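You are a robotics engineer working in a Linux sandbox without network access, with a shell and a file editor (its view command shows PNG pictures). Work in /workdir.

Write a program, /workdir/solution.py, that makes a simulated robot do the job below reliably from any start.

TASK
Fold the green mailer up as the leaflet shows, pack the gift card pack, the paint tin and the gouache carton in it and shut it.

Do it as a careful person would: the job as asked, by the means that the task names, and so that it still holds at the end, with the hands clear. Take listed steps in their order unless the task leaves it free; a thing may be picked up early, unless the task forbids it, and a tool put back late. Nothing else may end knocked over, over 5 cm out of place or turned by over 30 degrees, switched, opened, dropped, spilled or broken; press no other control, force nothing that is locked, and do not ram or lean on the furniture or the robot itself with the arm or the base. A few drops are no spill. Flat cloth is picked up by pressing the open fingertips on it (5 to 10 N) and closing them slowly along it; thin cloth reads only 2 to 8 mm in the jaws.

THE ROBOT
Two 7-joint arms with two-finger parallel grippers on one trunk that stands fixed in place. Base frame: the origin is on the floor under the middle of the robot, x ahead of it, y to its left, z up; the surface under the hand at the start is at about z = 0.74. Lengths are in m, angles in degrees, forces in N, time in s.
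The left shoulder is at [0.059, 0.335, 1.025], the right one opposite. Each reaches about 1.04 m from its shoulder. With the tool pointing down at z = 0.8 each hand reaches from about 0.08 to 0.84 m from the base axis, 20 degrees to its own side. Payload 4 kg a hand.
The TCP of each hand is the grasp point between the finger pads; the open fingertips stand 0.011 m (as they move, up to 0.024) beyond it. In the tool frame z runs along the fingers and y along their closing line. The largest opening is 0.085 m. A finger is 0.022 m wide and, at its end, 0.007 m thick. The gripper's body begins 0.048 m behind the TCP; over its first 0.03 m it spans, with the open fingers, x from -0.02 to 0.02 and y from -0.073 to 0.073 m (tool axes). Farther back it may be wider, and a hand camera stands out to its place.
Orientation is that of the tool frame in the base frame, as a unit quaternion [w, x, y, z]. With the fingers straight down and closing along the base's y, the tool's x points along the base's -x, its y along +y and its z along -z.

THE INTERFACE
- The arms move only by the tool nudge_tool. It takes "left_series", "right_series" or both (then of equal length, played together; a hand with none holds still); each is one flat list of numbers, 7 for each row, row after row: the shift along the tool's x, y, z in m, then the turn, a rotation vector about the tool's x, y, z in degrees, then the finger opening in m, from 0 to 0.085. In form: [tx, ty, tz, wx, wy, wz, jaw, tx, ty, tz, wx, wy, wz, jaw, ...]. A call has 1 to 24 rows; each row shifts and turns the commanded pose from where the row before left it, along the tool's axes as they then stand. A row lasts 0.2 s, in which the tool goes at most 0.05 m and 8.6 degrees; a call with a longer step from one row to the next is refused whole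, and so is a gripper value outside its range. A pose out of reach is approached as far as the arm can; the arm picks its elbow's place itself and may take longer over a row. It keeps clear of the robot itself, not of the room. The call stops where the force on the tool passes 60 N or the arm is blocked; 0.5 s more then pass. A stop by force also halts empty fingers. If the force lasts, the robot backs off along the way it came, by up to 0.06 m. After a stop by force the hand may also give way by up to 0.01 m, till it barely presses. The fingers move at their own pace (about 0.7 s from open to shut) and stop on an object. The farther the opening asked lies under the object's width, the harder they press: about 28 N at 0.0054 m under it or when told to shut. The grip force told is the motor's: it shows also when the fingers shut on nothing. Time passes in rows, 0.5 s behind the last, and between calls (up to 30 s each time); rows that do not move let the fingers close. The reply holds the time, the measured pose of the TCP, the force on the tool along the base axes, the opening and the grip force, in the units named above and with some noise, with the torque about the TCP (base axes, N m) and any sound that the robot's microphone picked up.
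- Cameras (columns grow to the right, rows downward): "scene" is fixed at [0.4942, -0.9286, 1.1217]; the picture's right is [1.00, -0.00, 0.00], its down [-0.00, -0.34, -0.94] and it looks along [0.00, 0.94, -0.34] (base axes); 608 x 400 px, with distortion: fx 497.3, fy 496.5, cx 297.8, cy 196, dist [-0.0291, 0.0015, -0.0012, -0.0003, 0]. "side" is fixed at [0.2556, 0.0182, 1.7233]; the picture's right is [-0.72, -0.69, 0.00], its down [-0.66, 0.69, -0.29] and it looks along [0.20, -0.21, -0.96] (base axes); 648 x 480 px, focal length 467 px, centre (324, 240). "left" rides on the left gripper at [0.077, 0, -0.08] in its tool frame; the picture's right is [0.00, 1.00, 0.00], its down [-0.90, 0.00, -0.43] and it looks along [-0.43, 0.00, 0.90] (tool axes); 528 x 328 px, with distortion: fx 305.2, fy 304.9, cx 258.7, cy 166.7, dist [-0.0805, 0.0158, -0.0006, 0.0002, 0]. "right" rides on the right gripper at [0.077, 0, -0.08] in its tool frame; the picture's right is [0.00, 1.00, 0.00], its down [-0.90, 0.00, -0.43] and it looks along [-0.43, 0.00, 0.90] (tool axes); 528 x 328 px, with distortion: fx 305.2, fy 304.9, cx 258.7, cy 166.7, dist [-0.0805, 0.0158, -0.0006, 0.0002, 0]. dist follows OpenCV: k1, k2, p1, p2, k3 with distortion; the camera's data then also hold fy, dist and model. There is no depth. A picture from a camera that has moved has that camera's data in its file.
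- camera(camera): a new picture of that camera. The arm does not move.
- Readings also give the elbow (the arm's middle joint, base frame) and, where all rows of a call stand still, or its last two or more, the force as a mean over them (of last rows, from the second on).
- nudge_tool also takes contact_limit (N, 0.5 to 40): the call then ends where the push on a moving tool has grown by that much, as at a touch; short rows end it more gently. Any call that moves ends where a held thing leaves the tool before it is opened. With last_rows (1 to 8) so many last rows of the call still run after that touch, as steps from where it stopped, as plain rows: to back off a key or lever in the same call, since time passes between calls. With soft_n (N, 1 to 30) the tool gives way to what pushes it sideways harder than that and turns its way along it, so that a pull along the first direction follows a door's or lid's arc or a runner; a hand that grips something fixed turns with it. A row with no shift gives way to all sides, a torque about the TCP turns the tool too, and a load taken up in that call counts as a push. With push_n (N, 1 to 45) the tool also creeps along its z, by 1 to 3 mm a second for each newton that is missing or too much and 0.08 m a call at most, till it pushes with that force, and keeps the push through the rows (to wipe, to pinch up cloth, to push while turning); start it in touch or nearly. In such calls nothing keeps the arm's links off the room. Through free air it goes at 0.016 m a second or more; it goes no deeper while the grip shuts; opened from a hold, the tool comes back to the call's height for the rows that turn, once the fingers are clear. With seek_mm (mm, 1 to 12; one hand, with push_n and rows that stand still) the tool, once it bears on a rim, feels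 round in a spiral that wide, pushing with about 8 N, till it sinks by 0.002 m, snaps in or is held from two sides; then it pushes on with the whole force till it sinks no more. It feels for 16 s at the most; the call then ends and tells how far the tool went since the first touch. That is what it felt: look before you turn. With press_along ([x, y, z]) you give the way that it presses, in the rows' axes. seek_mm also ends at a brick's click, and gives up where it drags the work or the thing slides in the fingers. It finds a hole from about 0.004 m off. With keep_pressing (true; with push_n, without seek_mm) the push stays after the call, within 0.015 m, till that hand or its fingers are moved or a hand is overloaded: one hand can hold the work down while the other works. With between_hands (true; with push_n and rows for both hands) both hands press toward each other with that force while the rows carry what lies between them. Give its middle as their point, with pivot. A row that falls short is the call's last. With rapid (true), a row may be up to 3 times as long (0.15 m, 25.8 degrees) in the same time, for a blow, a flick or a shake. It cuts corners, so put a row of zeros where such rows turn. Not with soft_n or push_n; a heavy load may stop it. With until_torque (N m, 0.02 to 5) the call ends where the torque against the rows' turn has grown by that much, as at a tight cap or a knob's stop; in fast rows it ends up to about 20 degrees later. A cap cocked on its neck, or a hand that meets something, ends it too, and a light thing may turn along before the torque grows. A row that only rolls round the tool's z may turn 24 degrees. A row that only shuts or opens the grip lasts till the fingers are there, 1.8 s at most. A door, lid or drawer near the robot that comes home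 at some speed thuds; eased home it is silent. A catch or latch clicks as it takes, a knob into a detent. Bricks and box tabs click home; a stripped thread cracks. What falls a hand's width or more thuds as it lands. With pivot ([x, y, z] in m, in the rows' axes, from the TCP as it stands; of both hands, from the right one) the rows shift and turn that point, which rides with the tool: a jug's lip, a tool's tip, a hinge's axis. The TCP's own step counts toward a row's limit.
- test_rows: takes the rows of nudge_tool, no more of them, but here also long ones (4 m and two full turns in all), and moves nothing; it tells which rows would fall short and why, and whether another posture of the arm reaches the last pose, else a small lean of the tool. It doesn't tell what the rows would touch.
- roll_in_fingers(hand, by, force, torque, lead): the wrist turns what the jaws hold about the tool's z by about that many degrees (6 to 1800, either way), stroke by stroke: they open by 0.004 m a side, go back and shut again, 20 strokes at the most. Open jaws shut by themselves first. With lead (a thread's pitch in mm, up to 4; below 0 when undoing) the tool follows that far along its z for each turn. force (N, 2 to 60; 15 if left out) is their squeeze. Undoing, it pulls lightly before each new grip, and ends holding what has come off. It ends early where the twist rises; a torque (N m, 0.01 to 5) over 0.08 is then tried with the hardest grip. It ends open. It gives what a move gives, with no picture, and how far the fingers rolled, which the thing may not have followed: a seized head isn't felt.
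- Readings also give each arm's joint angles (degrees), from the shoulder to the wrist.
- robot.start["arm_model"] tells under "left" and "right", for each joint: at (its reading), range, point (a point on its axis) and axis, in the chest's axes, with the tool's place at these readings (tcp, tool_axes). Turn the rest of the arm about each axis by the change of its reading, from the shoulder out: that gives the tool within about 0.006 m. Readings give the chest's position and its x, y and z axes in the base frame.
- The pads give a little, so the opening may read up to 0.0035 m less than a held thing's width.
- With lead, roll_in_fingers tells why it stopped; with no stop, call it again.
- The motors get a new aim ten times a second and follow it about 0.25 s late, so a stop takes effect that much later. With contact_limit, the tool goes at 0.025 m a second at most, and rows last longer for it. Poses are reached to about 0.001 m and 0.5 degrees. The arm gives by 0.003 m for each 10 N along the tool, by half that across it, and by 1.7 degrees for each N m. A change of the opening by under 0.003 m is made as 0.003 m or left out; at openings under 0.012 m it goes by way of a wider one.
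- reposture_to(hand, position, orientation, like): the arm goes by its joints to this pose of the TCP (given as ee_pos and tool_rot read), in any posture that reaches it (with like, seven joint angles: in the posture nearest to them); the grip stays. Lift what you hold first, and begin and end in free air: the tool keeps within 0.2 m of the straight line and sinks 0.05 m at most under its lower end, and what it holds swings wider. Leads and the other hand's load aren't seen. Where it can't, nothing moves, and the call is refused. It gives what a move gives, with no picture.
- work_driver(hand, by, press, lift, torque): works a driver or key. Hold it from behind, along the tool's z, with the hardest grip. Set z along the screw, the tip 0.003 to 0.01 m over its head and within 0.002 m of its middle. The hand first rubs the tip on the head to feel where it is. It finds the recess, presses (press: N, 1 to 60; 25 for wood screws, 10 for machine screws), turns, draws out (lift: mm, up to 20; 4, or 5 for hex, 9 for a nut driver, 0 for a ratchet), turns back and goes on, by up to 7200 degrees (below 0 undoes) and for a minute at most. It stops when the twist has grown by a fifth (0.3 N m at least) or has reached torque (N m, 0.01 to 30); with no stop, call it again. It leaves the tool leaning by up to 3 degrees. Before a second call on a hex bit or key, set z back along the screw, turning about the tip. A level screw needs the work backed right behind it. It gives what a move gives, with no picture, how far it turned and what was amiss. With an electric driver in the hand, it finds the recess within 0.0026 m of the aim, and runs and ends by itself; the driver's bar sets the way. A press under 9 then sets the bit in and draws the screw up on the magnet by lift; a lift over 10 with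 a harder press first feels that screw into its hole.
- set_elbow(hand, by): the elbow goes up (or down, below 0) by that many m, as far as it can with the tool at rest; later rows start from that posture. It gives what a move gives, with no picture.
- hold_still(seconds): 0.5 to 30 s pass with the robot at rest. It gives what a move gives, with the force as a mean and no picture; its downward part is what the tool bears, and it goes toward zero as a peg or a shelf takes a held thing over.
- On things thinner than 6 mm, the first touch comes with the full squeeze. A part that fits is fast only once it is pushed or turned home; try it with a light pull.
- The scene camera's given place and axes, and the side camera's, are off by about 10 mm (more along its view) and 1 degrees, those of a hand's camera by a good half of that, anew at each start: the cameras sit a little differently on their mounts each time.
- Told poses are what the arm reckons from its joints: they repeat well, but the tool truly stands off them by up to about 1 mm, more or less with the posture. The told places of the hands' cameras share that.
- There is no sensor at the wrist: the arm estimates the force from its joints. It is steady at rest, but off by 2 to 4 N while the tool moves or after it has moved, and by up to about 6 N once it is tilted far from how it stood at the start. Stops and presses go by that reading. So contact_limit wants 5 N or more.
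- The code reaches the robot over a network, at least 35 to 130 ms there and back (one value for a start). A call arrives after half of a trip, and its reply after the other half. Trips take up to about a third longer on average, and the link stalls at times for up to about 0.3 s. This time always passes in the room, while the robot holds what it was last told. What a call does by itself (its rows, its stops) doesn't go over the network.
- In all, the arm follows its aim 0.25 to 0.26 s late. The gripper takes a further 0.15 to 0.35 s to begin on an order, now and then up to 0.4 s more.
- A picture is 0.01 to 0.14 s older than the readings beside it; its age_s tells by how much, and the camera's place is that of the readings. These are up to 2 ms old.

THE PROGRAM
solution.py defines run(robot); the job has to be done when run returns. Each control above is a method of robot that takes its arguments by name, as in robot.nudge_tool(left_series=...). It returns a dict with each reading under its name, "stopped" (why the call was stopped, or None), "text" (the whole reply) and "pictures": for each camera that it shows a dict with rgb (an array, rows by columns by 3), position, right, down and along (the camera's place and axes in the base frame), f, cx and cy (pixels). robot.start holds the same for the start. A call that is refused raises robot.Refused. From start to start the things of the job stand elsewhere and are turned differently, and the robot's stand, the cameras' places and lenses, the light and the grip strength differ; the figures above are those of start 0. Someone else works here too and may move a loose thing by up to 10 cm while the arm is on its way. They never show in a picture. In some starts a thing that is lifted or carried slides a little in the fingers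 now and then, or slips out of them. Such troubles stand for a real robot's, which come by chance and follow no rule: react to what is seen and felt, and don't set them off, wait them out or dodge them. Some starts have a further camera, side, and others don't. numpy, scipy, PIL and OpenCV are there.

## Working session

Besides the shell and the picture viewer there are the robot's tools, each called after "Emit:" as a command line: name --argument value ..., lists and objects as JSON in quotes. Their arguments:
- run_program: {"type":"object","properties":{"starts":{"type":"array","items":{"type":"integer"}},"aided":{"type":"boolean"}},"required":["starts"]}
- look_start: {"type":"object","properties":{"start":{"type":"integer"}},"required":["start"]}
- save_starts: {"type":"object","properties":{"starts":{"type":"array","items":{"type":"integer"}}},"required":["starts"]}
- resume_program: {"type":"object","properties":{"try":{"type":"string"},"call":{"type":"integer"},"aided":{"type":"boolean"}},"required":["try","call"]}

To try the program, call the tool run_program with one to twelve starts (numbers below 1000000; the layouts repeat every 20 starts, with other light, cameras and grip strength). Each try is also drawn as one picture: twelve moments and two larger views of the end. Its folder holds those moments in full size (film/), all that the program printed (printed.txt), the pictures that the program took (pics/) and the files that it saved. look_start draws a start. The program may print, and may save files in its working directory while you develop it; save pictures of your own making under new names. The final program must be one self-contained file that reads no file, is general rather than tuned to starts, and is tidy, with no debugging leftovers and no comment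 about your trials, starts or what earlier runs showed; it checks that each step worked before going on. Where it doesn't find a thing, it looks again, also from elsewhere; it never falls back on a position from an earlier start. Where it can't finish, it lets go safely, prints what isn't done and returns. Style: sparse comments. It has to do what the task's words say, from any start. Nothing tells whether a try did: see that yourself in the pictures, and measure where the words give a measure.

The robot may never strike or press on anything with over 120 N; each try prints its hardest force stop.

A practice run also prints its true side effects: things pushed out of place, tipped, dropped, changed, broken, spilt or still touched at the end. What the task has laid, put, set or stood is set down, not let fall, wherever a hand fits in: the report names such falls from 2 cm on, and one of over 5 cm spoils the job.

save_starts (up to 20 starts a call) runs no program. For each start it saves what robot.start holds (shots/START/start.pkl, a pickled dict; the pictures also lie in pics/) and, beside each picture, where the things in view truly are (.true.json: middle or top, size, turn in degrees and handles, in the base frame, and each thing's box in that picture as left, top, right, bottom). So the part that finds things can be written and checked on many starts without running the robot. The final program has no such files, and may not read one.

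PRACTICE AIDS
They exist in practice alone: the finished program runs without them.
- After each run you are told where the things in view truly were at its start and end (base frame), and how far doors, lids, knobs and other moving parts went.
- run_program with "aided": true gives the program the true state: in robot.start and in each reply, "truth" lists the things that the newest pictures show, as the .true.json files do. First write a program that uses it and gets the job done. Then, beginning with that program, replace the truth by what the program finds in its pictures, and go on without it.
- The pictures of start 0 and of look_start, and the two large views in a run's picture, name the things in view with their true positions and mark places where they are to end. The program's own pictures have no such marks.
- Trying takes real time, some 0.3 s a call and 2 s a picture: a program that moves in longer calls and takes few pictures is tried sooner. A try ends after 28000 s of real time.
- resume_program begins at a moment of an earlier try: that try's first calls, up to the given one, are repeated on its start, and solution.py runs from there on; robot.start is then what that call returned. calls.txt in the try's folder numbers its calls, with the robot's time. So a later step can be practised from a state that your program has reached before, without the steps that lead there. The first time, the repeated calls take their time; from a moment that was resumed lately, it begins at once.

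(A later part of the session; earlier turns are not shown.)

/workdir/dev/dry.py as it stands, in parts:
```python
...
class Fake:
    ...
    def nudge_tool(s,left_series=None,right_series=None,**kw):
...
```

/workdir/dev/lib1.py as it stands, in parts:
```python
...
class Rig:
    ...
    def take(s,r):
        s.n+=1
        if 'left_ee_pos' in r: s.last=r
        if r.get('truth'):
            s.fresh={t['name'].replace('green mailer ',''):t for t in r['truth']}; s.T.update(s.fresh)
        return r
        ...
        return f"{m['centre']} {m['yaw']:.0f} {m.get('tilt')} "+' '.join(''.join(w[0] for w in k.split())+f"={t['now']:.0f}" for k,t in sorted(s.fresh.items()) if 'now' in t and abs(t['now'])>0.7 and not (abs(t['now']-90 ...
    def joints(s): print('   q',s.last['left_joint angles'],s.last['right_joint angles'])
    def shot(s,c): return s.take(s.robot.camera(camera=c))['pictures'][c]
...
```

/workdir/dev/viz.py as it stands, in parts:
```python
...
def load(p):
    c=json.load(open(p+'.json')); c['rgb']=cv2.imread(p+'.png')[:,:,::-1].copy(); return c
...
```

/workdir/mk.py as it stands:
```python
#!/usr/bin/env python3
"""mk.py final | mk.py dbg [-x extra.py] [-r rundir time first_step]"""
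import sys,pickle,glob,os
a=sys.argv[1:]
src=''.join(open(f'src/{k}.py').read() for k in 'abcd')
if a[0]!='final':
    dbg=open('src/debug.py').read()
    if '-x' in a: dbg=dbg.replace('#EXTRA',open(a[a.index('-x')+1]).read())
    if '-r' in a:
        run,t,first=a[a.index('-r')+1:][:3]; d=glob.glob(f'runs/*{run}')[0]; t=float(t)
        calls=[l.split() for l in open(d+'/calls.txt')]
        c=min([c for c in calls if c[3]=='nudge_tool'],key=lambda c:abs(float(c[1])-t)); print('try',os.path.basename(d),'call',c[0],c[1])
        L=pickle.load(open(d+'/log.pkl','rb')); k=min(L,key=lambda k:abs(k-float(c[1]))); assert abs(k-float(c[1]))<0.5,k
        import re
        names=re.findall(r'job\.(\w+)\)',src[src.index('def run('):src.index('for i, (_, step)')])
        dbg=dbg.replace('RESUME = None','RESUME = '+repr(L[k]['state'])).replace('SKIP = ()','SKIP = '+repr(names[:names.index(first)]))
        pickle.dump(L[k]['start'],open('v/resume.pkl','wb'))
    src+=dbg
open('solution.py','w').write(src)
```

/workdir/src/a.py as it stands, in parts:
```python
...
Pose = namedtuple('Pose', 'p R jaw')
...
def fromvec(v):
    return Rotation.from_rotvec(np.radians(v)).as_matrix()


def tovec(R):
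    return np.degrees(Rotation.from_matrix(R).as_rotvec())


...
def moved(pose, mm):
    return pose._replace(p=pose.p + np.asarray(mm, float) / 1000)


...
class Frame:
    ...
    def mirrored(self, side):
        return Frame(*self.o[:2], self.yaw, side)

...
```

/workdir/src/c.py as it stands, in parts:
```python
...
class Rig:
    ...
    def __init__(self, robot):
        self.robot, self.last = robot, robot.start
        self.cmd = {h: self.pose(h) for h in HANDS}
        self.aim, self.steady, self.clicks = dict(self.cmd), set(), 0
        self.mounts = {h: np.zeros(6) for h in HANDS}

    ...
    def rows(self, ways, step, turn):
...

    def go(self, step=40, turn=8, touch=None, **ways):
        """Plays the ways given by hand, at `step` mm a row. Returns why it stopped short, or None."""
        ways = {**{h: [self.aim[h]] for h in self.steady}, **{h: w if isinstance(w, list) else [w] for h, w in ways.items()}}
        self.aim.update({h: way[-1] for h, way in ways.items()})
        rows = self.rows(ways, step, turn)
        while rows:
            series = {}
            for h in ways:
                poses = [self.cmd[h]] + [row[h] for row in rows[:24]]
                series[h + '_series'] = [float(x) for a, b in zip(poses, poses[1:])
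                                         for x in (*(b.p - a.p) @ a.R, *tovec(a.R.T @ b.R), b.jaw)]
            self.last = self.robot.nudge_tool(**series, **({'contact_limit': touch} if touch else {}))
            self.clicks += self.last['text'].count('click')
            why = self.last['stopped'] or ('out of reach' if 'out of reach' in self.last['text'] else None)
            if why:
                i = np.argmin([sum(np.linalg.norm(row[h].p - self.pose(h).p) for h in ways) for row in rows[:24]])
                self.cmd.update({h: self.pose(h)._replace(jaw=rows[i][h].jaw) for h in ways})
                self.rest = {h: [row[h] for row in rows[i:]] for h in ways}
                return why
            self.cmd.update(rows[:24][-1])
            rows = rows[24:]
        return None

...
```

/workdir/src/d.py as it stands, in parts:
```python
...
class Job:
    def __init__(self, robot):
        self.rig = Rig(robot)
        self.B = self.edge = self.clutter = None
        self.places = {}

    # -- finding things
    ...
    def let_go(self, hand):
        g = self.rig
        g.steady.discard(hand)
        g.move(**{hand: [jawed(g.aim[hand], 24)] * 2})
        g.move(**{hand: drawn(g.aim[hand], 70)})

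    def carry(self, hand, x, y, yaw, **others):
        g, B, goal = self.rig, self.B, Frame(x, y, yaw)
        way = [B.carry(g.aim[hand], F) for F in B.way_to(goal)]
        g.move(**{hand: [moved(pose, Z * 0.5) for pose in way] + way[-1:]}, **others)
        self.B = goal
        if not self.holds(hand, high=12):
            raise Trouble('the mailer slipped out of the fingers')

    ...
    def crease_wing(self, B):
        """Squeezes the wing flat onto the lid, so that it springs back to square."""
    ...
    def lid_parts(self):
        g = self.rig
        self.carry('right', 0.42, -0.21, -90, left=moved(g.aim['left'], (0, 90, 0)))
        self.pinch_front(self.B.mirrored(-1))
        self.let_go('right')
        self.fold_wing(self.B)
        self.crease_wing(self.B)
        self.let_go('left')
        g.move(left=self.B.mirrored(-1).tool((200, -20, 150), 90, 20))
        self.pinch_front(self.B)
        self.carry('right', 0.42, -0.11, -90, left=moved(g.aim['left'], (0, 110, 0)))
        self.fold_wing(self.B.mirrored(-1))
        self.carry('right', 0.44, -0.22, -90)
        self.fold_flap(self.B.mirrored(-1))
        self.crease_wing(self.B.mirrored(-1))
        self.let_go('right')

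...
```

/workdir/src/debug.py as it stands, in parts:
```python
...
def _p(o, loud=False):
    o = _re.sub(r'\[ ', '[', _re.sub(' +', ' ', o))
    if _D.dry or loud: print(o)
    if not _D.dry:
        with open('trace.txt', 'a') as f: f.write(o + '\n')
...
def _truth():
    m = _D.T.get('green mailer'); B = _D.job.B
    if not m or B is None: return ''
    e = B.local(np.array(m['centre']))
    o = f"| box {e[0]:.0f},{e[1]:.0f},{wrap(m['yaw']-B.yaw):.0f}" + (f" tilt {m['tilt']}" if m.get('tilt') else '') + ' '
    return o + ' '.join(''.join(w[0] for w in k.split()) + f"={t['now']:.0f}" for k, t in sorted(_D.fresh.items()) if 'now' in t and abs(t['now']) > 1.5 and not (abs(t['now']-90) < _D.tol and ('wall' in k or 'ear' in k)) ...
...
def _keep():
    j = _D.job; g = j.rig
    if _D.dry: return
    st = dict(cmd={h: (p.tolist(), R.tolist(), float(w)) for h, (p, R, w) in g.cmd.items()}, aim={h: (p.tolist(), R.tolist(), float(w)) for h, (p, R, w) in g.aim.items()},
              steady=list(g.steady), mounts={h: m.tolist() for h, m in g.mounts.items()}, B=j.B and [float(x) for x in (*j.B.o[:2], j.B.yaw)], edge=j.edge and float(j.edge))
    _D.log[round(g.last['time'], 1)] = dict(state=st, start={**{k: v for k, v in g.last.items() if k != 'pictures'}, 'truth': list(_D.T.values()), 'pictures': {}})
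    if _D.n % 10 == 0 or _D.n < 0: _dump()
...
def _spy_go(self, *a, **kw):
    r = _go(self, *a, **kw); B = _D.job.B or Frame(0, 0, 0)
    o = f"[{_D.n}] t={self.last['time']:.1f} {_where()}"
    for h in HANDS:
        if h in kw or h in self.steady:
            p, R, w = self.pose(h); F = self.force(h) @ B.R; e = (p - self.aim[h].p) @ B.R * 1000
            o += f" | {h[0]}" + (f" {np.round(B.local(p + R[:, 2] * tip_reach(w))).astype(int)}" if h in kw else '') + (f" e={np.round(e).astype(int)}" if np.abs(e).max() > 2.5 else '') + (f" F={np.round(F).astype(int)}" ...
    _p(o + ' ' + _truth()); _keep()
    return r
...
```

View /workdir/v/walls.png

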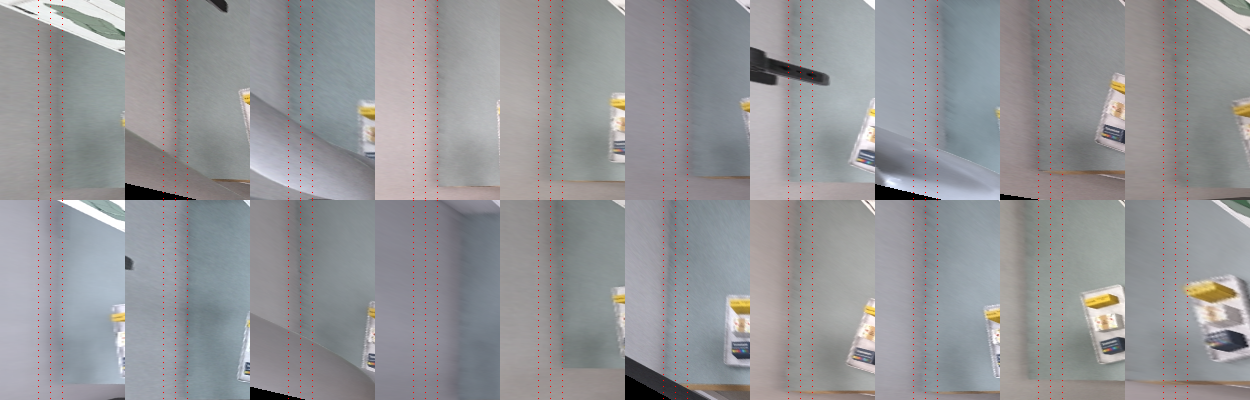

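```bash
cd /workdir; python3 - <<'E'
s=open('src/c.py').read()
a=s.index("            series = {}\n"); b=s.index("            self.last = self.robot.nudge_tool(")
s=s[:a]+'''            series = {h + '_series': self.series(h, [row[h] for row in rows[:24]]) for h in ways}
'''+s[b:]
s=s.replace("            self.cmd.update(rows[:24][-1])\n","")
s=s.replace('''    def go(self, step=40''','''    def series(self, hand, poses):
        """The poses as steps. The robot rounds these, so `cmd` follows the rounded ones."""
        numbers = []
        for b in poses:
            a = self.cmd[hand]
            shift, turn = np.round((b.p - a.p) @ a.R, 4), np.round(tovec(a.R.T @ b.R), 1)
            self.cmd[hand] = Pose(a.p + a.R @ shift, a.R @ fromvec(turn), b.jaw)
            numbers += [*shift.tolist(), *turn.tolist(), float(b.jaw)]
        return numbers

    def go(self, step=40''')
s=s.replace("self.aim, self.steady, self.clicks = dict(self.cmd), set(), 0","self.aim, self.rest, self.steady, self.clicks = dict(self.cmd), {}, set(), 0")
open('src/c.py','w').write(s)
s=open('src/debug.py').read()
s=s.replace("    _p(o + ' ' + _truth()); _keep()","    if self.last['left_elbow'][1] > 0.42: o += f\" ELBOW {self.last['left_elbow'][1]:.2f}\"\n    _p(o + ' ' + _truth()); _keep()")
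open('src/debug.py','w').write(s)
import pickle,glob,numpy as np
for d in ('runs/050_start14',glob.glob('runs/043*')[0],'runs/047_start14','runs/047_start11','runs/047_start9'):
    L=pickle.load(open(d+'/log.pkl','rb')); print(d)
    for t in sorted(L):
        s=L[t]['start']
        if s['left_elbow'][1]>0.42: print(t,np.round(s['left_elbow'],2),np.round(s['left_joint angles']),np.round(s['left_ee_pos'],2))
E
cat dev/dry.py | head -90
```

```text
runs/050_start14
406.2 [0.45 0.49 1.04] [-21.  88. -76.  86.  16.  36.  52.] [ 0.52 -0.07  0.86]
409.4 [0.47 0.43 1.05] [-13.  88. -76.  84.  15.  32.  50.] [ 0.51 -0.13  0.87]
411.0 [0.47 0.42 1.04] [-11.  88. -76.  81.  15.  32.  50.] [ 0.52 -0.15  0.86]
418.0 [0.45 0.5  1.05] [-22.  88. -76.  88.  15.  36.  53.] [ 0.51 -0.06  0.86]
419.0 [0.45 0.5  1.06] [-22.  86. -75.  88.  14.  36.  51.] [ 0.51 -0.06  0.87]
420.6 [0.45 0.5  1.06] [-22.  86. -75.  88.  14.  36.  51.] [ 0.51 -0.06  0.87]
421.8 [0.45 0.5  1.06] [-22.  86. -76.  88.  14.  38.  51.] [ 0.5  -0.06  0.87]
422.9 [0.45 0.5  1.06] [-22.  86. -76.  88.  14.  38.  51.] [ 0.5  -0.06  0.87]
424.7 [0.45 0.5  1.06] [-22.  86. -76.  88.  14.  38.  51.] [ 0.5  -0.06  0.87]
runs/043_start4
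184.5 [0.43 0.51 1.13] [-24.  76. -62. 124. -10.  -6.   9.] [ 0.39 -0.03  0.81]
185.7 [0.44 0.5  1.09] [-23.  82. -60. 122.  -7.  -9.  12.] [ 0.39 -0.03  0.77]
187.0 [0.46 0.44 1.09] [-14.  82. -61. 118.  -9. -13.   9.] [ 0.39 -0.09  0.77]
188.1 [0.46 0.44 1.1 ] [-14.  80. -61. 119. -10. -12.   8.] [ 0.39 -0.09  0.79]
332.6 [0.45 0.49 1.04] [-21.  89. -78.  86.  19.  36.  50.] [ 0.52 -0.07  0.86]
335.8 [0.47 0.43 1.04] [-13.  88. -77.  84.  19.  32.  48.] [ 0.51 -0.14  0.87]
344.3 [0.45 0.5  1.04] [-22.  89. -78.  88.  20.  37.  50.] [ 0.51 -0.06  0.87]
runs/047_start14
runs/047_start11
runs/047_start9
"""dry run: python3 dev/dry.py [state.json]; checks reach / wrist / clearance of every row of solution.py"""
import sys,json,pickle,re,numpy as np,inspect
from scipy.spatial.transform import Rotation as Rot
S={'left':np.array([0.06,0.335,1.025]),'right':np.array([0.06,-0.335,1.025])}
def ext(w): return -0.033+np.sqrt(0.0575**2-(w/2-0.0057)**2)
def arm(h,p,R):
    w=p-R[:,2]*0.31; d=w-S[h]; L=np.linalg.norm(d); e=d/L
    a,b=0.4208,0.3143; Lc=min(L,a+b-1e-4); t=(a*a-b*b+Lc*Lc)/(2*Lc)
    up=np.array([0,0,1.])-e*e[2]; up/=np.linalg.norm(up)
    el=S[h]+e*t+up*np.sqrt(max(a*a-t*t,0)); f=(w-el)/np.linalg.norm(w-el)
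    q6=np.degrees(np.arccos(f@R[:,2])); n=np.cross(f,R[:,2]); n/=np.linalg.norm(n)
    q7=np.degrees(np.arctan2(n@R[:,0],-n@R[:,1]))
    return L,q6,(-q7 if h=='left' else q7),el,w
def balls(h,p,R,j):
    t=p+R[:,2]*ext(j); w=j*500; o=[]
    for s in (1,-1):
        o+=[(0,s*(w+4),8,8),(0,s*(w+5),25,10),(0,s*(w*0.9+16),48,13),(0,s*(w*0.55+32),70,15),(0,s*(w*0.3+44),88,17)]
    o+=[(0,0,85,22),(0,0,125,38),(0,0,165,42),(0,0,210,45),(0,0,270,46),(0,0,330,50),(78,0,118,24),(-38,0,122,18),(60,25,183,22),(60,-25,183,22)]
    o=np.array(o)/1000; c=t+o[:,:1]*R[:,0]+o[:,1:2]*R[:,1]-o[:,2:3]*R[:,2]; r=o[:,3]
    _,_,_,el,wr=arm(h,p,R)
    c=np.vstack([c]+[wr+(el-wr)*k for k in (.2,.4,.6,.8,1)]); r=np.r_[r,[.045]*5]
    return c,r
class Refused(Exception): pass
class Fake:
    Refused=Refused
    def __init__(s,start):
        s.start=start; s.r=dict(start); s.P={}; s.n=0; s.q7={}
        for h in S:
            q=start[h+'_tool_rot']; s.P[h]=[np.array(start[h+'_ee_pos'],float),Rot.from_quat([*q[1:],q[0]]).as_matrix(),start[h+'_grip_width']]
            s.q7[h]=start[h+'_joint angles'][6]
    def out(s):
        r=dict(s.r); r['text']='time: 0'; r['stopped']=None
        for h,(p,R,j) in s.P.items():
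            q=Rot.from_matrix(R).as_quat(); r[h+'_ee_pos']=p.copy(); r[h+'_tool_rot']=[q[3],*q[:3]]; r[h+'_grip_width']=j
            r[h+'_joint angles']=[0]*6+[s.q7[h]]
        return r
    def nudge_tool(s,left_series=None,right_series=None,**kw):
        s.n+=1; rows={h:np.reshape(x,(-1,7)) for h,x in (('left',left_series),('right',right_series)) if x is not None}
        bad={}
        def flag(k,v,low=False): bad[k]=round(float((min if low else max)(bad.get(k,v),v)),3)
        for i in range(len(next(iter(rows.values())))):
            s.r['time']+=0.2
            for h,x in rows.items():
                p,R,j=s.P[h]; x=x[i]
                assert np.linalg.norm(x[:3])<=0.05 and (np.linalg.norm(x[3:6])<=8.6 or (np.linalg.norm(x[3:5])<1e-6 and abs(x[5])<=24)) and 0<=x[6]<=0.085,x
                s.P[h]=[p+R@x[:3],R@Rot.from_rotvec(np.radians(x[3:6])).as_matrix(),x[6]]
                L,q6,q7,el,w=arm(h,*s.P[h][:2])
                s.q7[h]+=(q7-s.q7[h]+180)%360-180
                if L>0.712: flag(h+' far',L)
                if L<0.26: flag(h+' near',L,True)
                if q6>108: flag(h+' q6',q6)
                if q6<12: flag(h+' q6 low',q6,True)
                if abs(s.q7[h])>165: flag(h+' q7',abs(s.q7[h]))
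                if np.hypot(el[0]+.06,el[1])<0.13 or np.hypot(w[0]+.06,w[1])<0.14: flag(h+' pole',np.hypot(el[0]+.06,el[1]),True)
                c,r=balls(h,*s.P[h]); z=(c[:,2]-r)[[2,3,4]+list(range(7,len(r)))].min()
                if z<0.745: flag(h+' low',z-0.74,True)
                tray=CL[CL[:,0]<0.66]; leaf=CL[CL[:,0]>=0.66]
                m=np.linalg.norm(c[:,None,:2]-tray[None,:,:2],axis=2).min(1)<r+0.005
                m[[0,1,5,6]]&=p[1]<0.05
                if m.any() and (c[m,2]-r[m]).min()<0.768: flag(h+' tray',(c[m,2]-r[m]).min()-0.74,True)
                cc=c[:,:2]-np.c_[0.3*np.clip(c[:,2]-0.76,0,1),0*r]; dl=(np.linalg.norm(cc[:,None]-leaf[None,:,:2],axis=2).min(1)-r)[c[:,2]-r<1.05]
                if len(dl) and dl.min()<0.015: flag(h+' leaflet',dl.min(),True)
            (a,ra),(b,rb)=[balls(h,*s.P[h]) for h in S]
            D=np.linalg.norm(a[:,None]-b[None],axis=2)-ra[:,None]-rb[None]
            if D.min()<0.012: flag('hands %d-%d'%np.unravel_index(D.argmin(),D.shape),D.min(),True)
        s.r['time']+=0.5
        if bad:
            fr=[f for f in inspect.stack() if f.filename=='<string>' and f.function not in('go','wait','hold','move')]
            print('DRY',s.n,fr[0].function,fr[0].lineno,SRC[fr[0].lineno-1].strip()[:60],bad,file=sys.stderr)
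        return s.out()
    def camera(s,camera):
        r=s.out(); r['pictures']={camera:s.start['pictures'].get(camera)}; return r
    def reposture_to(s,hand,position,orientation,like=None):
        q=orientation; s.P[hand]=[np.array(position,float),Rot.from_quat([*q[1:],q[0]]).as_matrix(),s.P[hand][2]]
        s.q7[hand]=arm(hand,*s.P[hand][:2])[2]
        return s.out()
    def hold_still(s,seconds): return s.out()
if __name__=='__main__':
    src=open('solution.py').read(); SRC=src.split('\n'); ns={}; exec(src,ns)
    st=pickle.load(open(sys.argv[1],'rb'))
    if 'truth' not in st:
        t=json.load(open(sys.argv[1].replace('start.pkl','pics/000_side.true.json'))); st['truth']=t if isinstance(t,list) else t['things']
    f=Fake(st)
    import io,contextlib
    with contextlib.redirect_stdout(io.StringIO()): ns['run'](f)
    print('dry ok',f.n,'calls',round(f.r['time']-st['time']),'s')
```

```bash
cd /workdir; python3 - <<'E'
s=open('src/d.py').read()
s=s.replace('''        self.crease_wing(self.B.mirrored(-1))
        self.let_go('right')''','''        self.carry('right', 0.42, -0.32, -90)
        self.crease_wing(self.B.mirrored(-1))
        self.carry('right', 0.42, -0.21, -90, left=moved(g.aim['left'], (0, 110, 0)))
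        self.let_go('right')''')
s=s.replace("        self.places = {}\n","")
open('src/d.py','w').write(s)
E
./mk.py dbg; python3 dev/dry2.py 14 2>&1 | cut -c1-200
```

```text
== layout 14 0.313
DRY 1 survey 504 g.move(**{h: [upright(x, y, z, az)] * 3 for h, (x, y, az) in {'right q7': 169.06}
DRY 64 lock_side 711 g.move(step=3, **{h: [astride(z, width + 3)] * 2}) {'hands 19-13': 0.011}
DRY 65 lock_side 712 g.move(step=2, **{h: [jawed(astride(z, max(width - 6, 9.4)), {'hands 16-12': 0.012}
DRY 114 swing_panel 768 g.move(**{hand: [moved(drawn(fork(0, 70), 100), Z * 25), dra {'right q6': 110.476}
229 calls 440 s
The mailer is folded, packed and shut.
```

Emit:
run_program --starts '[9,14,11,3]' --aided true

```text
start 9: the program ran to its end; ended at 512 s after 277 calls; force stops 0; side effects: none; picture: runs/052_start9/film.png
truly, at the start (base frame, m): green mailer middle [0.4, -0.213, 0.741], turned -118.0 degrees; gift card pack middle [0.437, 0.161, 0.752], turned -78.0 degrees; green mailer inside top [0.404, -0.215, 0.743], turned -118.0 degrees; paint tin middle [0.35, 0.14, 0.752], turned -73.0 degrees; gouache carton middle [0.518, 0.181, 0.753], turned -74.0 degrees; goods tray middle [0.433, 0.16, 0.745], turned -76.0 degrees; green mailer left inner wall middle [0.489, -0.047, 0.741], turned to 0.0 degrees (shut 90.0, open 0.0); green mailer left wall top middle [0.473, -0.077, 0.741], turned to 0.0 degrees (shut 90.0, open 0.0); green mailer left outer wall middle [0.457, -0.108, 0.741], turned to -0.0 degrees (shut 90.0, open 0.0); green mailer back wall middle [0.476, -0.254, 0.741], turned to -0.0 degrees (shut 90.0, open 0.0); green mailer left front ear middle [0.377, -0.078, 0.741], turned to -0.0 degrees (shut 90.0,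 open 0.0); green mailer front wall middle [0.325, -0.173, 0.741], turned to 0.0 degrees (shut 90.0, open 0.0); green mailer left back ear middle [0.526, -0.157, 0.741], turned to 0.0 degrees (shut 90.0, open 0.0); green mailer right outer wall middle [0.344, -0.319, 0.741], turned to -0.0 degrees (shut 90.0, open 0.0); green mailer right back ear middle [0.424, -0.349, 0.741], turned to 0.0 degrees (shut 90.0, open 0.0); green mailer right front ear middle [0.275, -0.27, 0.741], turned to -0.0 degrees (shut 90.0, open 0.0)
truly, at the end (base frame, m): green mailer middle [0.42, -0.21, 0.741], turned -90.0 degrees; gift card pack middle [0.387, 0.168, 0.752], turned -78.0 degrees; green mailer inside top [0.424, -0.21, 0.743], turned -90.0 degrees; paint tin middle [0.419, -0.209, 0.751], turned 179.0 degrees; gouache carton middle [0.518, 0.181, 0.753], turned -74.0 degrees; goods tray middle [0.433, 0.16, 0.745], turned -76.0 degrees; green mailer right lid wing middle [0.479, -0.283, 0.862], turned to 97.8 degrees (shut 90.0, open 0.0); green mailer right wall top middle [0.42, -0.295, 0.804], turned to 92.7 degrees (shut 90.0, open 0.0); green mailer tuck flap middle [0.516, -0.209, 0.923], turned to 45.0 degrees (shut 90.0, open 0.0); green mailer right front ear middle [0.39, -0.295, 0.772], turned to 89.5 degrees (shut 90.0, open 0.0); green mailer right outer wall middle [0.42, -0.298, 0.773], turned to 89.6 degrees (shut 90.0, open 0.0); green mailer right inner wall middle [0.42, -0.291, 0.773], turned to 86.6 degrees (shut 90.0, open 0.0); green mailer lid middle [0.499, -0.209, 0.85], turned to -29.1 degrees (shut 90.0, open 0.0); green mailer front wall middle [0.366, -0.21, 0.773], turned to 90.1 degrees (shut 90.0, open 0.0); green mailer left wall top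 middle [0.42, -0.124, 0.804], turned to 92.8 degrees (shut 90.0, open 0.0); green mailer left lid wing middle [0.479, -0.136, 0.862], turned to 99.4 degrees (shut 90.0, open 0.0)
truly, parts that move: green mailer left inner wall turns from 90 (shut) to 0 (open) degrees: 0 at the start, 0 to 110.3 on the way, 86.5 at the end; green mailer left wall top turns from 90 (shut) to 0 (open) degrees: 0 at the start, 0 to 99.6 on the way, 92.8 at the end; green mailer left outer wall turns from 90 (shut) to 0 (open) degrees: -0 at the start, -0 to 90.4 on the way, 89.6 at the end; green mailer back wall turns from 90 (shut) to 0 (open) degrees: -0 at the start, -0 to 161.8 on the way, 90.2 at the end; green mailer left front ear turns from 90 (shut) to 0 (open) degrees: -0 at the start, -0 to 158.7 on the way, 89.5 at the end; green mailer front wall turns from 90 (shut) to 0 (open) degrees: 0 at the start, 0 to 104.9 on the way, 90.1 at the end; green mailer left back ear turns from 90 (shut) to 0 (open) degrees: 0 at the start, -76.2 to 154.4 on the way, 89.5 at the end; green mailer right outer wall turns from 90 (shut) to 0 (open) degrees: -0 at the start, -0 to 90.4 on the way, 89.6 at the end
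Stopped, as the gift card pack could not be picked up. Not done: pack the goods; shut the lid
END | box 1,-1,1 l=-29 rlw=98 tf=45 pain [0 -2 11] -90 0 gift [-376 -39 12] 13 0 goua [-391 92 13] 17 0

start 14: the program ran to its end; ended at 492 s after 269 calls; force stops 0; side effects: none; picture: runs/052_start14/film.png
truly, at the start (base frame, m): green mailer middle [0.484, -0.192, 0.741], turned -160.0 degrees; gift card pack middle [0.507, 0.187, 0.752], turned -87.0 degrees; green mailer inside top [0.485, -0.195, 0.743], turned -160.0 degrees; paint tin middle [0.417, 0.179, 0.752], turned -82.0 degrees; gouache carton middle [0.589, 0.195, 0.753], turned -83.0 degrees; green mailer front wall middle [0.455, -0.111, 0.741], turned to 0.0 degrees (shut 90.0, open 0.0); goods tray middle [0.502, 0.187, 0.745], turned -85.0 degrees; green mailer right front ear middle [0.353, -0.149, 0.741], turned to -0.0 degrees (shut 90.0, open 0.0); green mailer right outer wall middle [0.371, -0.232, 0.741], turned to -0.0 degrees (shut 90.0, open 0.0); green mailer right wall top middle [0.338, -0.244, 0.741], turned to -0.0 degrees (shut 90.0, open 0.0); green mailer left front ear middle [0.558, -0.076, 0.741], turned to -0.0 degrees (shut 90.0, open 0.0); green mailer back wall middle [0.513, -0.272, 0.741], turned to -0.0 degrees (shut 90.0, open 0.0); green mailer left outer wall middle [0.597, -0.151, 0.741], turned to -0.0 degrees (shut 90.0, open 0.0); green mailer right back ear middle [0.41, -0.307, 0.741], turned to 0.0 degrees (shut 90.0, open 0.0); green mailer right inner wall middle [0.306, -0.255, 0.741], turned to -0.0 degrees (shut 90.0, open 0.0); green mailer left wall top middle [0.63, -0.139, 0.741], turned to 0.0 degrees (shut 90.0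, open 0.0)
truly, at the end (base frame, m): green mailer middle [0.42, -0.21, 0.741], turned -90.0 degrees; gift card pack middle [0.507, 0.187, 0.752], turned -87.0 degrees; green mailer inside top [0.424, -0.21, 0.743], turned -90.0 degrees; paint tin middle [0.415, -0.21, 0.751], turned -180.0 degrees; gouache carton middle [0.589, 0.195, 0.753], turned -83.0 degrees; goods tray middle [0.502, 0.187, 0.745], turned -85.0 degrees; green mailer right lid wing middle [0.479, -0.284, 0.862], turned to 97.3 degrees (shut 90.0, open 0.0); green mailer right wall top middle [0.42, -0.295, 0.804], turned to 92.5 degrees (shut 90.0, open 0.0); green mailer tuck flap middle [0.516, -0.21, 0.922], turned to 47.9 degrees (shut 90.0, open 0.0); green mailer right front ear middle [0.39, -0.295, 0.771], turned to 89.5 degrees (shut 90.0, open 0.0); green mailer right outer wall middle [0.42, -0.298, 0.773], turned to 89.6 degrees (shut 90.0, open 0.0); green mailer right inner wall middle [0.42, -0.291, 0.773], turned to 86.8 degrees (shut 90.0, open 0.0); green mailer right back ear middle [0.45, -0.295, 0.771], turned to 89.5 degrees (shut 90.0, open 0.0); green mailer lid middle [0.499, -0.21, 0.85], turned to -29.7 degrees (shut 90.0, open 0.0); green mailer front wall middle [0.366, -0.21, 0.773], turned to 90.3 degrees (shut 90.0, open 0.0); green mailer left lid wing middle [0.479, -0.135, 0.862], turned to 95.9 degrees (shut 90.0, open 0.0)
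truly, parts that move: green mailer front wall turns from 90 (shut) to 0 (open) degrees: 0 at the start, 0 to 105.2 on the way, 90.3 at the end; green mailer right front ear turns from 90 (shut) to 0 (open) degrees: -0 at the start, -0 to 155.1 on the way, 89.5 at the end; green mailer right outer wall turns from 90 (shut) to 0 (open) degrees: -0 at the start, -0.1 to 90.4 on the way, 89.6 at the end; green mailer right wall top turns from 90 (shut) to 0 (open) degrees: -0 at the start, -0 to 98.8 on the way, 92.5 at the end; green mailer left front ear turns from 90 (shut) to 0 (open) degrees: -0 at the start, -0 to 156.8 on the way, 89.5 at the end; green mailer back wall turns from 90 (shut) to 0 (open) degrees: -0 at the start, -0 to 161.9 on the way, 90.3 at the end; green mailer left outer wall turns from 90 (shut) to 0 (open) degrees: -0 at the start, -0 to 90.4 on the way, 89.6 at the end; green mailer right back ear turns from 90 (shut) to 0 (open) degrees: 0 at the start, -76.6 to 157.9 on the way, 89.5 at the end
Stopped, as the gift card pack could not be picked up. Not done: pack the goods; shut the lid
END | box 1,0,0 llw=96 l=-30 rlw=97 tf=48 pain [1 -5 11] -90 0 gift [-397 86 12] 3 0 goua [-405 168 13] 7 0

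start 11: the program ran to its end; ended at 500 s after 261 calls; force stops 0; side effects: none; picture: runs/052_start11/film.png
truly, at the start (base frame, m): green mailer middle [0.379, -0.17, 0.741], turned -45.0 degrees; gift card pack middle [0.42, 0.194, 0.752], turned -101.0 degrees; green mailer inside top [0.382, -0.167, 0.743], turned -45.0 degrees; paint tin middle [0.331, 0.208, 0.752], turned -96.0 degrees; gouache carton middle [0.502, 0.182, 0.753], turned -97.0 degrees; goods tray middle [0.415, 0.195, 0.745], turned -99.0 degrees; green mailer back wall middle [0.44, -0.109, 0.741], turned to -0.0 degrees (shut 90.0, open 0.0); green mailer right back ear middle [0.516, -0.187, 0.741], turned to 0.0 degrees (shut 90.0, open 0.0); green mailer lid middle [0.499, -0.05, 0.741], turned to -0.0 degrees (shut 90.0, open 0.0); green mailer right outer wall middle [0.465, -0.255, 0.741], turned to -0.0 degrees (shut 90.0, open 0.0); green mailer left back ear middle [0.361, -0.034, 0.741], turned to 0.0 degrees (shut 90.0, open 0.0); green mailer right lid wing middle [0.57, -0.12, 0.741], turned to 0.0 degrees (shut 90.0, open 0.0); green mailer left outer wall middle [0.294, -0.086, 0.741], turned to -0.0 degrees (shut 90.0, open 0.0); green mailer left lid wing middle [0.428, 0.021, 0.741], turned to 0.0 degrees (shut 90.0, open 0.0); green mailer right wall top middle [0.489, -0.279, 0.741], turned to 0.0 degrees (shut 90.0, open 0.0); green mailer front wall middle [0.319, -0.231, 0.741], turned to 0.0 degrees (shut 90.0, open 0.0)
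truly, at the end (base frame, m): green mailer middle [0.421, -0.21, 0.741], turned -90.0 degrees; gift card pack middle [0.42, 0.194, 0.752], turned -101.0 degrees; green mailer inside top [0.425, -0.21, 0.743], turned -90.0 degrees; paint tin middle [0.418, -0.21, 0.751], turned 178.0 degrees; gouache carton middle [0.502, 0.182, 0.753], turned -97.0 degrees; goods tray middle [0.415, 0.195, 0.745], turned -99.0 degrees; green mailer right lid wing middle [0.481, -0.284, 0.862], turned to 98.0 degrees (shut 90.0, open 0.0); green mailer right wall top middle [0.42, -0.295, 0.804], turned to 90.9 degrees (shut 90.0, open 0.0); green mailer tuck flap middle [0.521, -0.21, 0.922], turned to 44.5 degrees (shut 90.0, open 0.0); green mailer right front ear middle [0.39, -0.295, 0.772], turned to 89.5 degrees (shut 90.0, open 0.0); green mailer right outer wall middle [0.42, -0.298, 0.773], turned to 89.6 degrees (shut 90.0, open 0.0); green mailer right inner wall middle [0.42, -0.291, 0.773], turned to 88.5 degrees (shut 90.0, open 0.0); green mailer lid middle [0.501, -0.21, 0.85], turned to -30.1 degrees (shut 90.0, open 0.0); green mailer front wall middle [0.367, -0.21, 0.773], turned to 90.1 degrees (shut 90.0, open 0.0); green mailer left lid wing middle [0.482, -0.136, 0.862], turned to 97.0 degrees (shut 90.0, open 0.0); green mailer back wall middle [0.475, -0.21, 0.773], turned to 89.9 degrees (shut 90.0, open 0.0)
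truly, parts that move: green mailer back wall turns from 90 (shut) to 0 (open) degrees: -0 at the start, -0 to 161.9 on the way, 89.9 at the end; green mailer right back ear turns from 90 (shut) to 0 (open) degrees: 0 at the start, -76.5 to 155.5 on the way, 89.5 at the end; green mailer lid turns from 90 (shut) to 0 (open) degrees: -0 at the start, -59.7 to 10.4 on the way, -30.1 at the end; green mailer right outer wall turns from 90 (shut) to 0 (open) degrees: -0 at the start, -0 to 90.4 on the way, 89.6 at the end; green mailer left back ear turns from 90 (shut) to 0 (open) degrees: 0 at the start, -76.5 to 154.4 on the way, 89.5 at the end; green mailer right lid wing turns from 90 (shut) to 0 (open) degrees: 0 at the start, 0 to 171.5 on the way, 98 at the end; green mailer left outer wall turns from 90 (shut) to 0 (open) degrees: -0 at the start, -0 to 90.4 on the way, 89.6 at the end; green mailer left lid wing turns from 90 (shut) to 0 (open) degrees: 0 at the start, 0 to 169.3 on the way, 97 at the end
Stopped, as the gift card pack could not be picked up. Not done: pack the goods; shut the lid
END | box -0,-1,2 llw=97 l=-30 rlw=98 tf=44 pain [0 -4 11] -90 0 gift [-404 -14 12] -9 0 goua [-394 68 13] -5 0

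start 3: the program ran to its end; ended at 466 s after 252 calls; force stops 0; side effects: none; picture: runs/052_start3/film.png
truly, at the start (base frame, m): green mailer middle [0.411, -0.177, 0.741], turned -102.0 degrees; gift card pack middle [0.469, 0.169, 0.752], turned -89.0 degrees; green mailer inside top [0.415, -0.178, 0.743], turned -102.0 degrees; paint tin middle [0.379, 0.165, 0.752], turned -84.0 degrees; gouache carton middle [0.552, 0.173, 0.753], turned -85.0 degrees; goods tray middle [0.464, 0.169, 0.745], turned -87.0 degrees; green mailer back wall middle [0.494, -0.195, 0.741], turned to -0.0 degrees (shut 90.0, open 0.0); green mailer left inner wall middle [0.45, 0.008, 0.741], turned to 0.0 degrees (shut 90.0, open 0.0); green mailer left outer wall middle [0.436, -0.06, 0.741], turned to -0.0 degrees (shut 90.0, open 0.0); green mailer left back ear middle [0.516, -0.089, 0.741], turned to 0.0 degrees (shut 90.0, open 0.0); green mailer front wall middle [0.327, -0.159, 0.741], turned to 0.0 degrees (shut 90.0, open 0.0); green mailer left wall top middle [0.443, -0.026, 0.741], turned to 0.0 degrees (shut 90.0, open 0.0); green mailer left front ear middle [0.351, -0.053, 0.741], turned to -0.0 degrees (shut 90.0, open 0.0); green mailer right outer wall middle [0.385, -0.295, 0.741], turned to -0.0 degrees (shut 90.0, open 0.0); green mailer right back ear middle [0.47, -0.301, 0.741], turned to 0.0 degrees (shut 90.0, open 0.0); green mailer lid middle [0.576, -0.213, 0.741], turned to -0.0 degrees (shut 90.0, open 0.0)
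truly, at the end (base frame, m): green mailer middle [0.421, -0.21, 0.741], turned -90.0 degrees; gift card pack middle [0.469, 0.169, 0.752], turned -89.0 degrees; green mailer inside top [0.425, -0.21, 0.743], turned -90.0 degrees; paint tin middle [0.414, -0.208, 0.751], turned 179.0 degrees; gouache carton middle [0.552, 0.173, 0.753], turned -85.0 degrees; goods tray middle [0.464, 0.169, 0.745], turned -87.0 degrees; green mailer right lid wing middle [0.48, -0.285, 0.862], turned to 95.7 degrees (shut 90.0, open 0.0); green mailer right wall top middle [0.421, -0.296, 0.804], turned to 91.9 degrees (shut 90.0, open 0.0); green mailer tuck flap middle [0.516, -0.211, 0.921], turned to 51.0 degrees (shut 90.0, open 0.0); green mailer right front ear middle [0.39, -0.295, 0.772], turned to 89.5 degrees (shut 90.0, open 0.0); green mailer right outer wall middle [0.421, -0.299, 0.773], turned to 89.6 degrees (shut 90.0, open 0.0); green mailer right inner wall middle [0.421, -0.292, 0.773], turned to 87.5 degrees (shut 90.0, open 0.0); green mailer right back ear middle [0.451, -0.295, 0.772], turned to 89.5 degrees (shut 90.0, open 0.0); green mailer lid middle [0.501, -0.21, 0.85], turned to -30.1 degrees (shut 90.0, open 0.0); green mailer front wall middle [0.367, -0.21, 0.773], turned to 90.0 degrees (shut 90.0, open 0.0); green mailer left lid wing middle [0.481, -0.136, 0.862], turned to 96.8 degrees (shut 90.0, open 0.0)
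truly, parts that move: green mailer back wall turns from 90 (shut) to 0 (open) degrees: -0 at the start, -0 to 161.9 on the way, 90.3 at the end; green mailer left inner wall turns from 90 (shut) to 0 (open) degrees: 0 at the start, 0 to 110.2 on the way, 89.2 at the end; green mailer left outer wall turns from 90 (shut) to 0 (open) degrees: -0 at the start, -0 to 90.4 on the way, 89.6 at the end; green mailer left back ear turns from 90 (shut) to 0 (open) degrees: 0 at the start, -76.5 to 152.7 on the way, 89.5 at the end; green mailer front wall turns from 90 (shut) to 0 (open) degrees: 0 at the start, 0 to 105.1 on the way, 90 at the end; green mailer left wall top turns from 90 (shut) to 0 (open) degrees: 0 at the start, 0 to 99.5 on the way, 90.1 at the end; green mailer left front ear turns from 90 (shut) to 0 (open) degrees: -0 at the start, -0 to 155.9 on the way, 89.5 at the end; green mailer right outer wall turns from 90 (shut) to 0 (open) degrees: -0 at the start, -0 to 90.4 on the way, 89.6 at the end
Stopped, as the gift card pack could not be picked up. Not done: pack the goods; shut the lid
END | box 1,-0,1 llw=97 l=-30 rlw=96 tf=51 pain [-1 -7 11] -90 0 gift [-379 42 12] 2 0 goua [-384 125 13] 6 0
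```

```bash
cd /workdir; grep -h "ELBOW\|leant\|reach" runs/052_*/trace.txt | cut -c1-160 | head; for s in 9 3; do sed -n '/sight_box/,$p' runs/052_start$s/trace.txt | grep "FIT\|ITEM\|pack:\|pick:8[67]\|NOTE" | sed 's/| box.*//' | cut -c1-150 | head -42; echo; done; ls runs/052_start9/pics | tail -22
```

```text
 FIT sight:520 share 0.59 shift [-0.8 1.5] -0.3 truth-fit [0.8 -1.5] 0.3
 ITEM seek:843 paint tin match 0.82 at [0.351 0.139] -74 truth-fit [-1.1 -0.2 12. ] 1 tilt 0
 ITEM pick:859 paint tin match 0.90 at [0.349 0.14 ] -74 truth-fit [0.8 0.8 12. ] 1 tilt 0
 ITEM pick:859 paint tin match 0.86 at [0.348 0.142] -74 truth-fit [2.6 1.9 12. ] 1 tilt 0
[212] t=433.1 pick:863 | l [-350 -76 38] w=74.4 
[213] t=434.7 pick:864 | l [-350 -76 15] w=74.4 
[214] t=437.0 pick:865 | l [-350 -76 10] w=50.0 
[215] t=437.9 pack:884 | l [-351 -76 45] w=50.0 
[216] t=441.4 pack:885 | l [-189 -55 50] w=50.0 
 FIT sight:520 share 0.59 shift [-0.3 -0.1] -0.4 truth-fit [1.1 -1.4] 0.7
[219] t=444.8 pack:887 | l [1 -2 85] w=50.0 
[220] t=446.4 pack:888 | l [1 -2 19] w=50.0 
[221] t=448.6 pack:889 | l [0 -1 9] e=[0 1 4] w=50.0 
[222] t=450.2 pack:891 | l [1 -1 10] w=57.6 
[223] t=451.6 pack:892 | l [0 -31 102] w=57.2 
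 ITEM pack:893 paint tin match 0.83 at [0.423 -0.21 ] -180 truth-fit [4.4 -0.9 11. ] -1 tilt 0
[225] t=453.8 pack:894 | l [-191 -55 106] w=57.2 
 ITEM seek:843 gift card pack match 0.92 at [0.438 0.162] -78 truth-fit [0.4 -0.6 12. ] 0 tilt 0
 ITEM pick:859 gift card pack match 0.91 at [0.436 0.162] -78 truth-fit [0.7 0.9 12. ] 0 tilt 0
 ITEM pick:859 gift card pack match 0.48 at [0.384 0.169] -74 truth-fit [1.9 3.1 12. ] -4 tilt 0
[233] t=463.9 pick:869 | l [-371 10 96] w=78.4 
 ITEM seek:843 gift card pack match 0.93 at [0.386 0.167] -78 truth-fit [-0.4 0.6 12. ] 0 tilt 0
 ITEM pick:859 gift card pack match 0.91 at [0.386 0.169] -78 truth-fit [1.1 0.3 12. ] 0 tilt 0
 ITEM pick:859 gift card pack match 0.16 at [0.384 0.167] -82 truth-fit [-0. 3.5 12. ] 4 tilt 0
[241] t=471.8 pick:869 | l [-378 -39 96] w=78.4 
 ITEM seek:843 gift card pack match 0.92 at [0.386 0.167] -78 truth-fit [-0.4 0.6 12. ] 0 tilt 0
 ITEM pick:859 gift card pack match 0.91 at [0.386 0.169] -78 truth-fit [1.1 0.3 12. ] 0 tilt 0
 ITEM pick:859 gift card pack match 0.18 at [0.384 0.167] -82 truth-fit [-0. 3.5 12. ] 4 tilt 0
[249] t=480.5 pick:869 | l [-378 -40 96] w=78.4 
 ITEM seek:843 gift card pack match 0.92 at [0.386 0.167] -78 truth-fit [-0.4 0.6 12. ] 0 tilt 0
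 ITEM pick:859 gift card pack match 0.92 at [0.386 0.169] -78 truth-fit [1.1 0.3 12. ] 0 tilt 0
 ITEM pick:859 gift card pack match 0.16 at [0.384 0.167] -82 truth-fit [-0. 3.5 12. ] 4 tilt 0
[257] t=488.5 pick:869 | l [-377 -39 96] w=78.4 
 ITEM seek:843 gift card pack match 0.91 at [0.386 0.167] -78 truth-fit [-0.4 0.6 12. ] 0 tilt 0
 ITEM pick:859 gift card pack match 0.91 at [0.386 0.169] -78 truth-fit [1.1 0.3 12. ] 0 tilt 0
 ITEM pick:859 gift card pack match 0.18 at [0.384 0.167] -82 truth-fit [-0. 3.5 12. ] 4 tilt 0
[265] t=497.2 pick:869 | l [-377 -39 96] w=78.4 
 ITEM seek:843 gift card pack match 0.92 at [0.386 0.167] -78 truth-fit [-0.4 0.6 12. ] 0 tilt 0
 ITEM pick:859 gift card pack match 0.91 at [0.386 0.169] -78 truth-fit [1.1 0.3 12. ] 0 tilt 0
 ITEM pick:859 gift card pack match 0.14 at [0.384 0.167] -82 truth-fit [-0. 3.5 12. ] 4 tilt 0
[273] t=505.9 pick:869 | l [-378 -40 96] w=78.4 

 FIT sight:520 share 0.59 shift [-1.7 3. ] -2.2 truth-fit [1.8 -2. ] 2.2
 ITEM seek:843 paint tin match 0.92 at [0.379 0.166] -84 truth-fit [1. -0.1 12. ] 0 tilt 0
 ITEM pick:859 paint tin match 0.86 at [0.379 0.167] -84 truth-fit [2.5 -0.3 12. ] 0 tilt 0
 ITEM pick:859 paint tin match 0.83 at [0.379 0.169] -84 truth-fit [4. -0.4 12. ] 0 tilt 0
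[187] t=392.2 pick:863 | l [-376 -58 38] w=74.4 
[188] t=393.7 pick:864 | l [-376 -58 15] w=74.4 
[189] t=396.1 pick:865 | l [-376 -59 9] w=50.0 
[190] t=397.0 pack:884 | l [-376 -59 44] w=50.0 
[191] t=400.2 pack:885 | l [-190 -55 50] w=50.0 
 FIT sight:520 share 0.55 shift [0.7 -1.9] 1.3 truth-fit [1. -0.1] 0.9
[194] t=403.5 pack:887 | l [0 -2 83] w=50.0 
[195] t=405.0 pack:888 | l [-1 -1 16] w=50.0 
[196] t=406.8 pack:889 | l [-1 -1 12] e=[-1 1 8] w=50.0 
[197] t=408.4 pack:891 | l [-1 -2 14] w=57.2 
[198] t=409.6 pack:892 | l [-1 -30 101] w=57.2 
 ITEM pack:893 paint tin match 0.85 at [0.419 -0.207] -180 truth-fit [4.6 1. 11. ] -1 tilt 0
[200] t=411.6 pack:894 | l [-190 -56 106] w=57.2 
 ITEM seek:843 gift card pack match 0.92 at [0.469 0.17 ] -88 truth-fit [1.5 -0.1 12. ] -1 tilt 0
 ITEM pick:859 gift card pack match 0.91 at [0.469 0.172] -88 truth-fit [3. -0.1 12. ] -1 tilt 0
 ITEM pick:859 gift card pack match 0.19 at [0.468 0.17 ] -84 truth-fit [1.6 1.3 12. ] -5 tilt 0
[208] t=421.3 pick:869 | l [-382 40 96] w=78.4 
 ITEM seek:843 gift card pack match 0.91 at [0.469 0.17 ] -88 truth-fit [1.5 -0.1 12. ] -1 tilt 0
 ITEM pick:859 gift card pack match 0.92 at [0.469 0.172] -88 truth-fit [3. -0.1 12. ] -1 tilt 0
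 ITEM pick:859 gift card pack match 0.20 at [0.468 0.17 ] -82 truth-fit [1.7 1.3 12. ] -7 tilt 0
[216] t=428.7 pick:869 | l [-382 40 97] w=78.4 
 ITEM seek:843 gift card pack match 0.91 at [0.469 0.17 ] -88 truth-fit [1.5 -0.1 12. ] -1 tilt 0
 ITEM pick:859 gift card pack match 0.92 at [0.469 0.172] -88 truth-fit [3. -0.1 12. ] -1 tilt 0
 ITEM pick:859 gift card pack match 0.19 at [0.468 0.17 ] -84 truth-fit [1.6 1.3 12. ] -5 tilt 0
[224] t=436.3 pick:869 | l [-382 41 96] w=78.4 
 ITEM seek:843 gift card pack match 0.92 at [0.469 0.17 ] -88 truth-fit [1.5 -0.1 12. ] -1 tilt 0
 ITEM pick:859 gift card pack match 0.92 at [0.469 0.172] -88 truth-fit [3. -0.1 12. ] -1 tilt 0
 ITEM pick:859 gift card pack match 0.16 at [0.468 0.17 ] -82 truth-fit [1.7 1.3 12. ] -7 tilt 0
[232] t=444.2 pick:869 | l [-382 41 97] w=78.4 
 ITEM seek:843 gift card pack match 0.91 at [0.469 0.17 ] -88 truth-fit [1.5 -0.1 12. ] -1 tilt 0
 ITEM pick:859 gift card pack match 0.90 at [0.469 0.172] -88 truth-fit [3. -0.1 12. ] -1 tilt 0
 ITEM pick:859 gift card pack match 0.17 at [0.468 0.17 ] -82 truth-fit [1.7 1.3 12. ] -7 tilt 0
[240] t=452.4 pick:869 | l [-382 40 96] w=78.4 
 ITEM seek:843 gift card pack match 0.92 at [0.469 0.17 ] -88 truth-fit [1.5 -0.1 12. ] -1 tilt 0
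 ITEM pick:859 gift card pack match 0.90 at [0.469 0.172] -88 truth-fit [3. -0.1 12. ] -1 tilt 0
 ITEM pick:859 gift card pack match 0.18 at [0.466 0.17 ] -94 truth-fit [1.3 3.1 12. ] 5 tilt 0
[248] t=460.1 pick:869 | l [-382 40 96] w=78.4 

287_left.json
287_left.png
289_left.json
289_left.png
293_left.json
293_left.png
295_left.json
295_left.png
297_left.json
297_left.png
302_left.json
302_left.png
304_left.json
304_left.png
306_left.json
306_left.png
310_left.json
310_left.png
312_left.json
312_left.png
314_left.json
314_left.png
```

```bash
cd /workdir; cat > dev/mont.py <<'E'
import sys,cv2,numpy as np
fs=sys.argv[2:]; n=int(sys.argv[1]); ims=[cv2.imread(f) for f in fs]
h,w=ims[0].shape[:2]; ims=[cv2.resize(i,(w,h)) for i in ims]
for i,f in zip(ims,fs): cv2.putText(i,f[-24:].replace('pics/',''),(3,12),0,0.45,(0,0,255),1)
while len(ims)%n: ims.append(ims[0]*0)
cv2.imwrite('v/m.png',np.vstack([np.hstack(ims[i:i+n]) for i in range(0,len(ims),n)]))
E
python3 dev/mont.py 3 $(ls runs/052_start3/pics/*.png | tail -27 | head -9)
```

```text
(no output)
```

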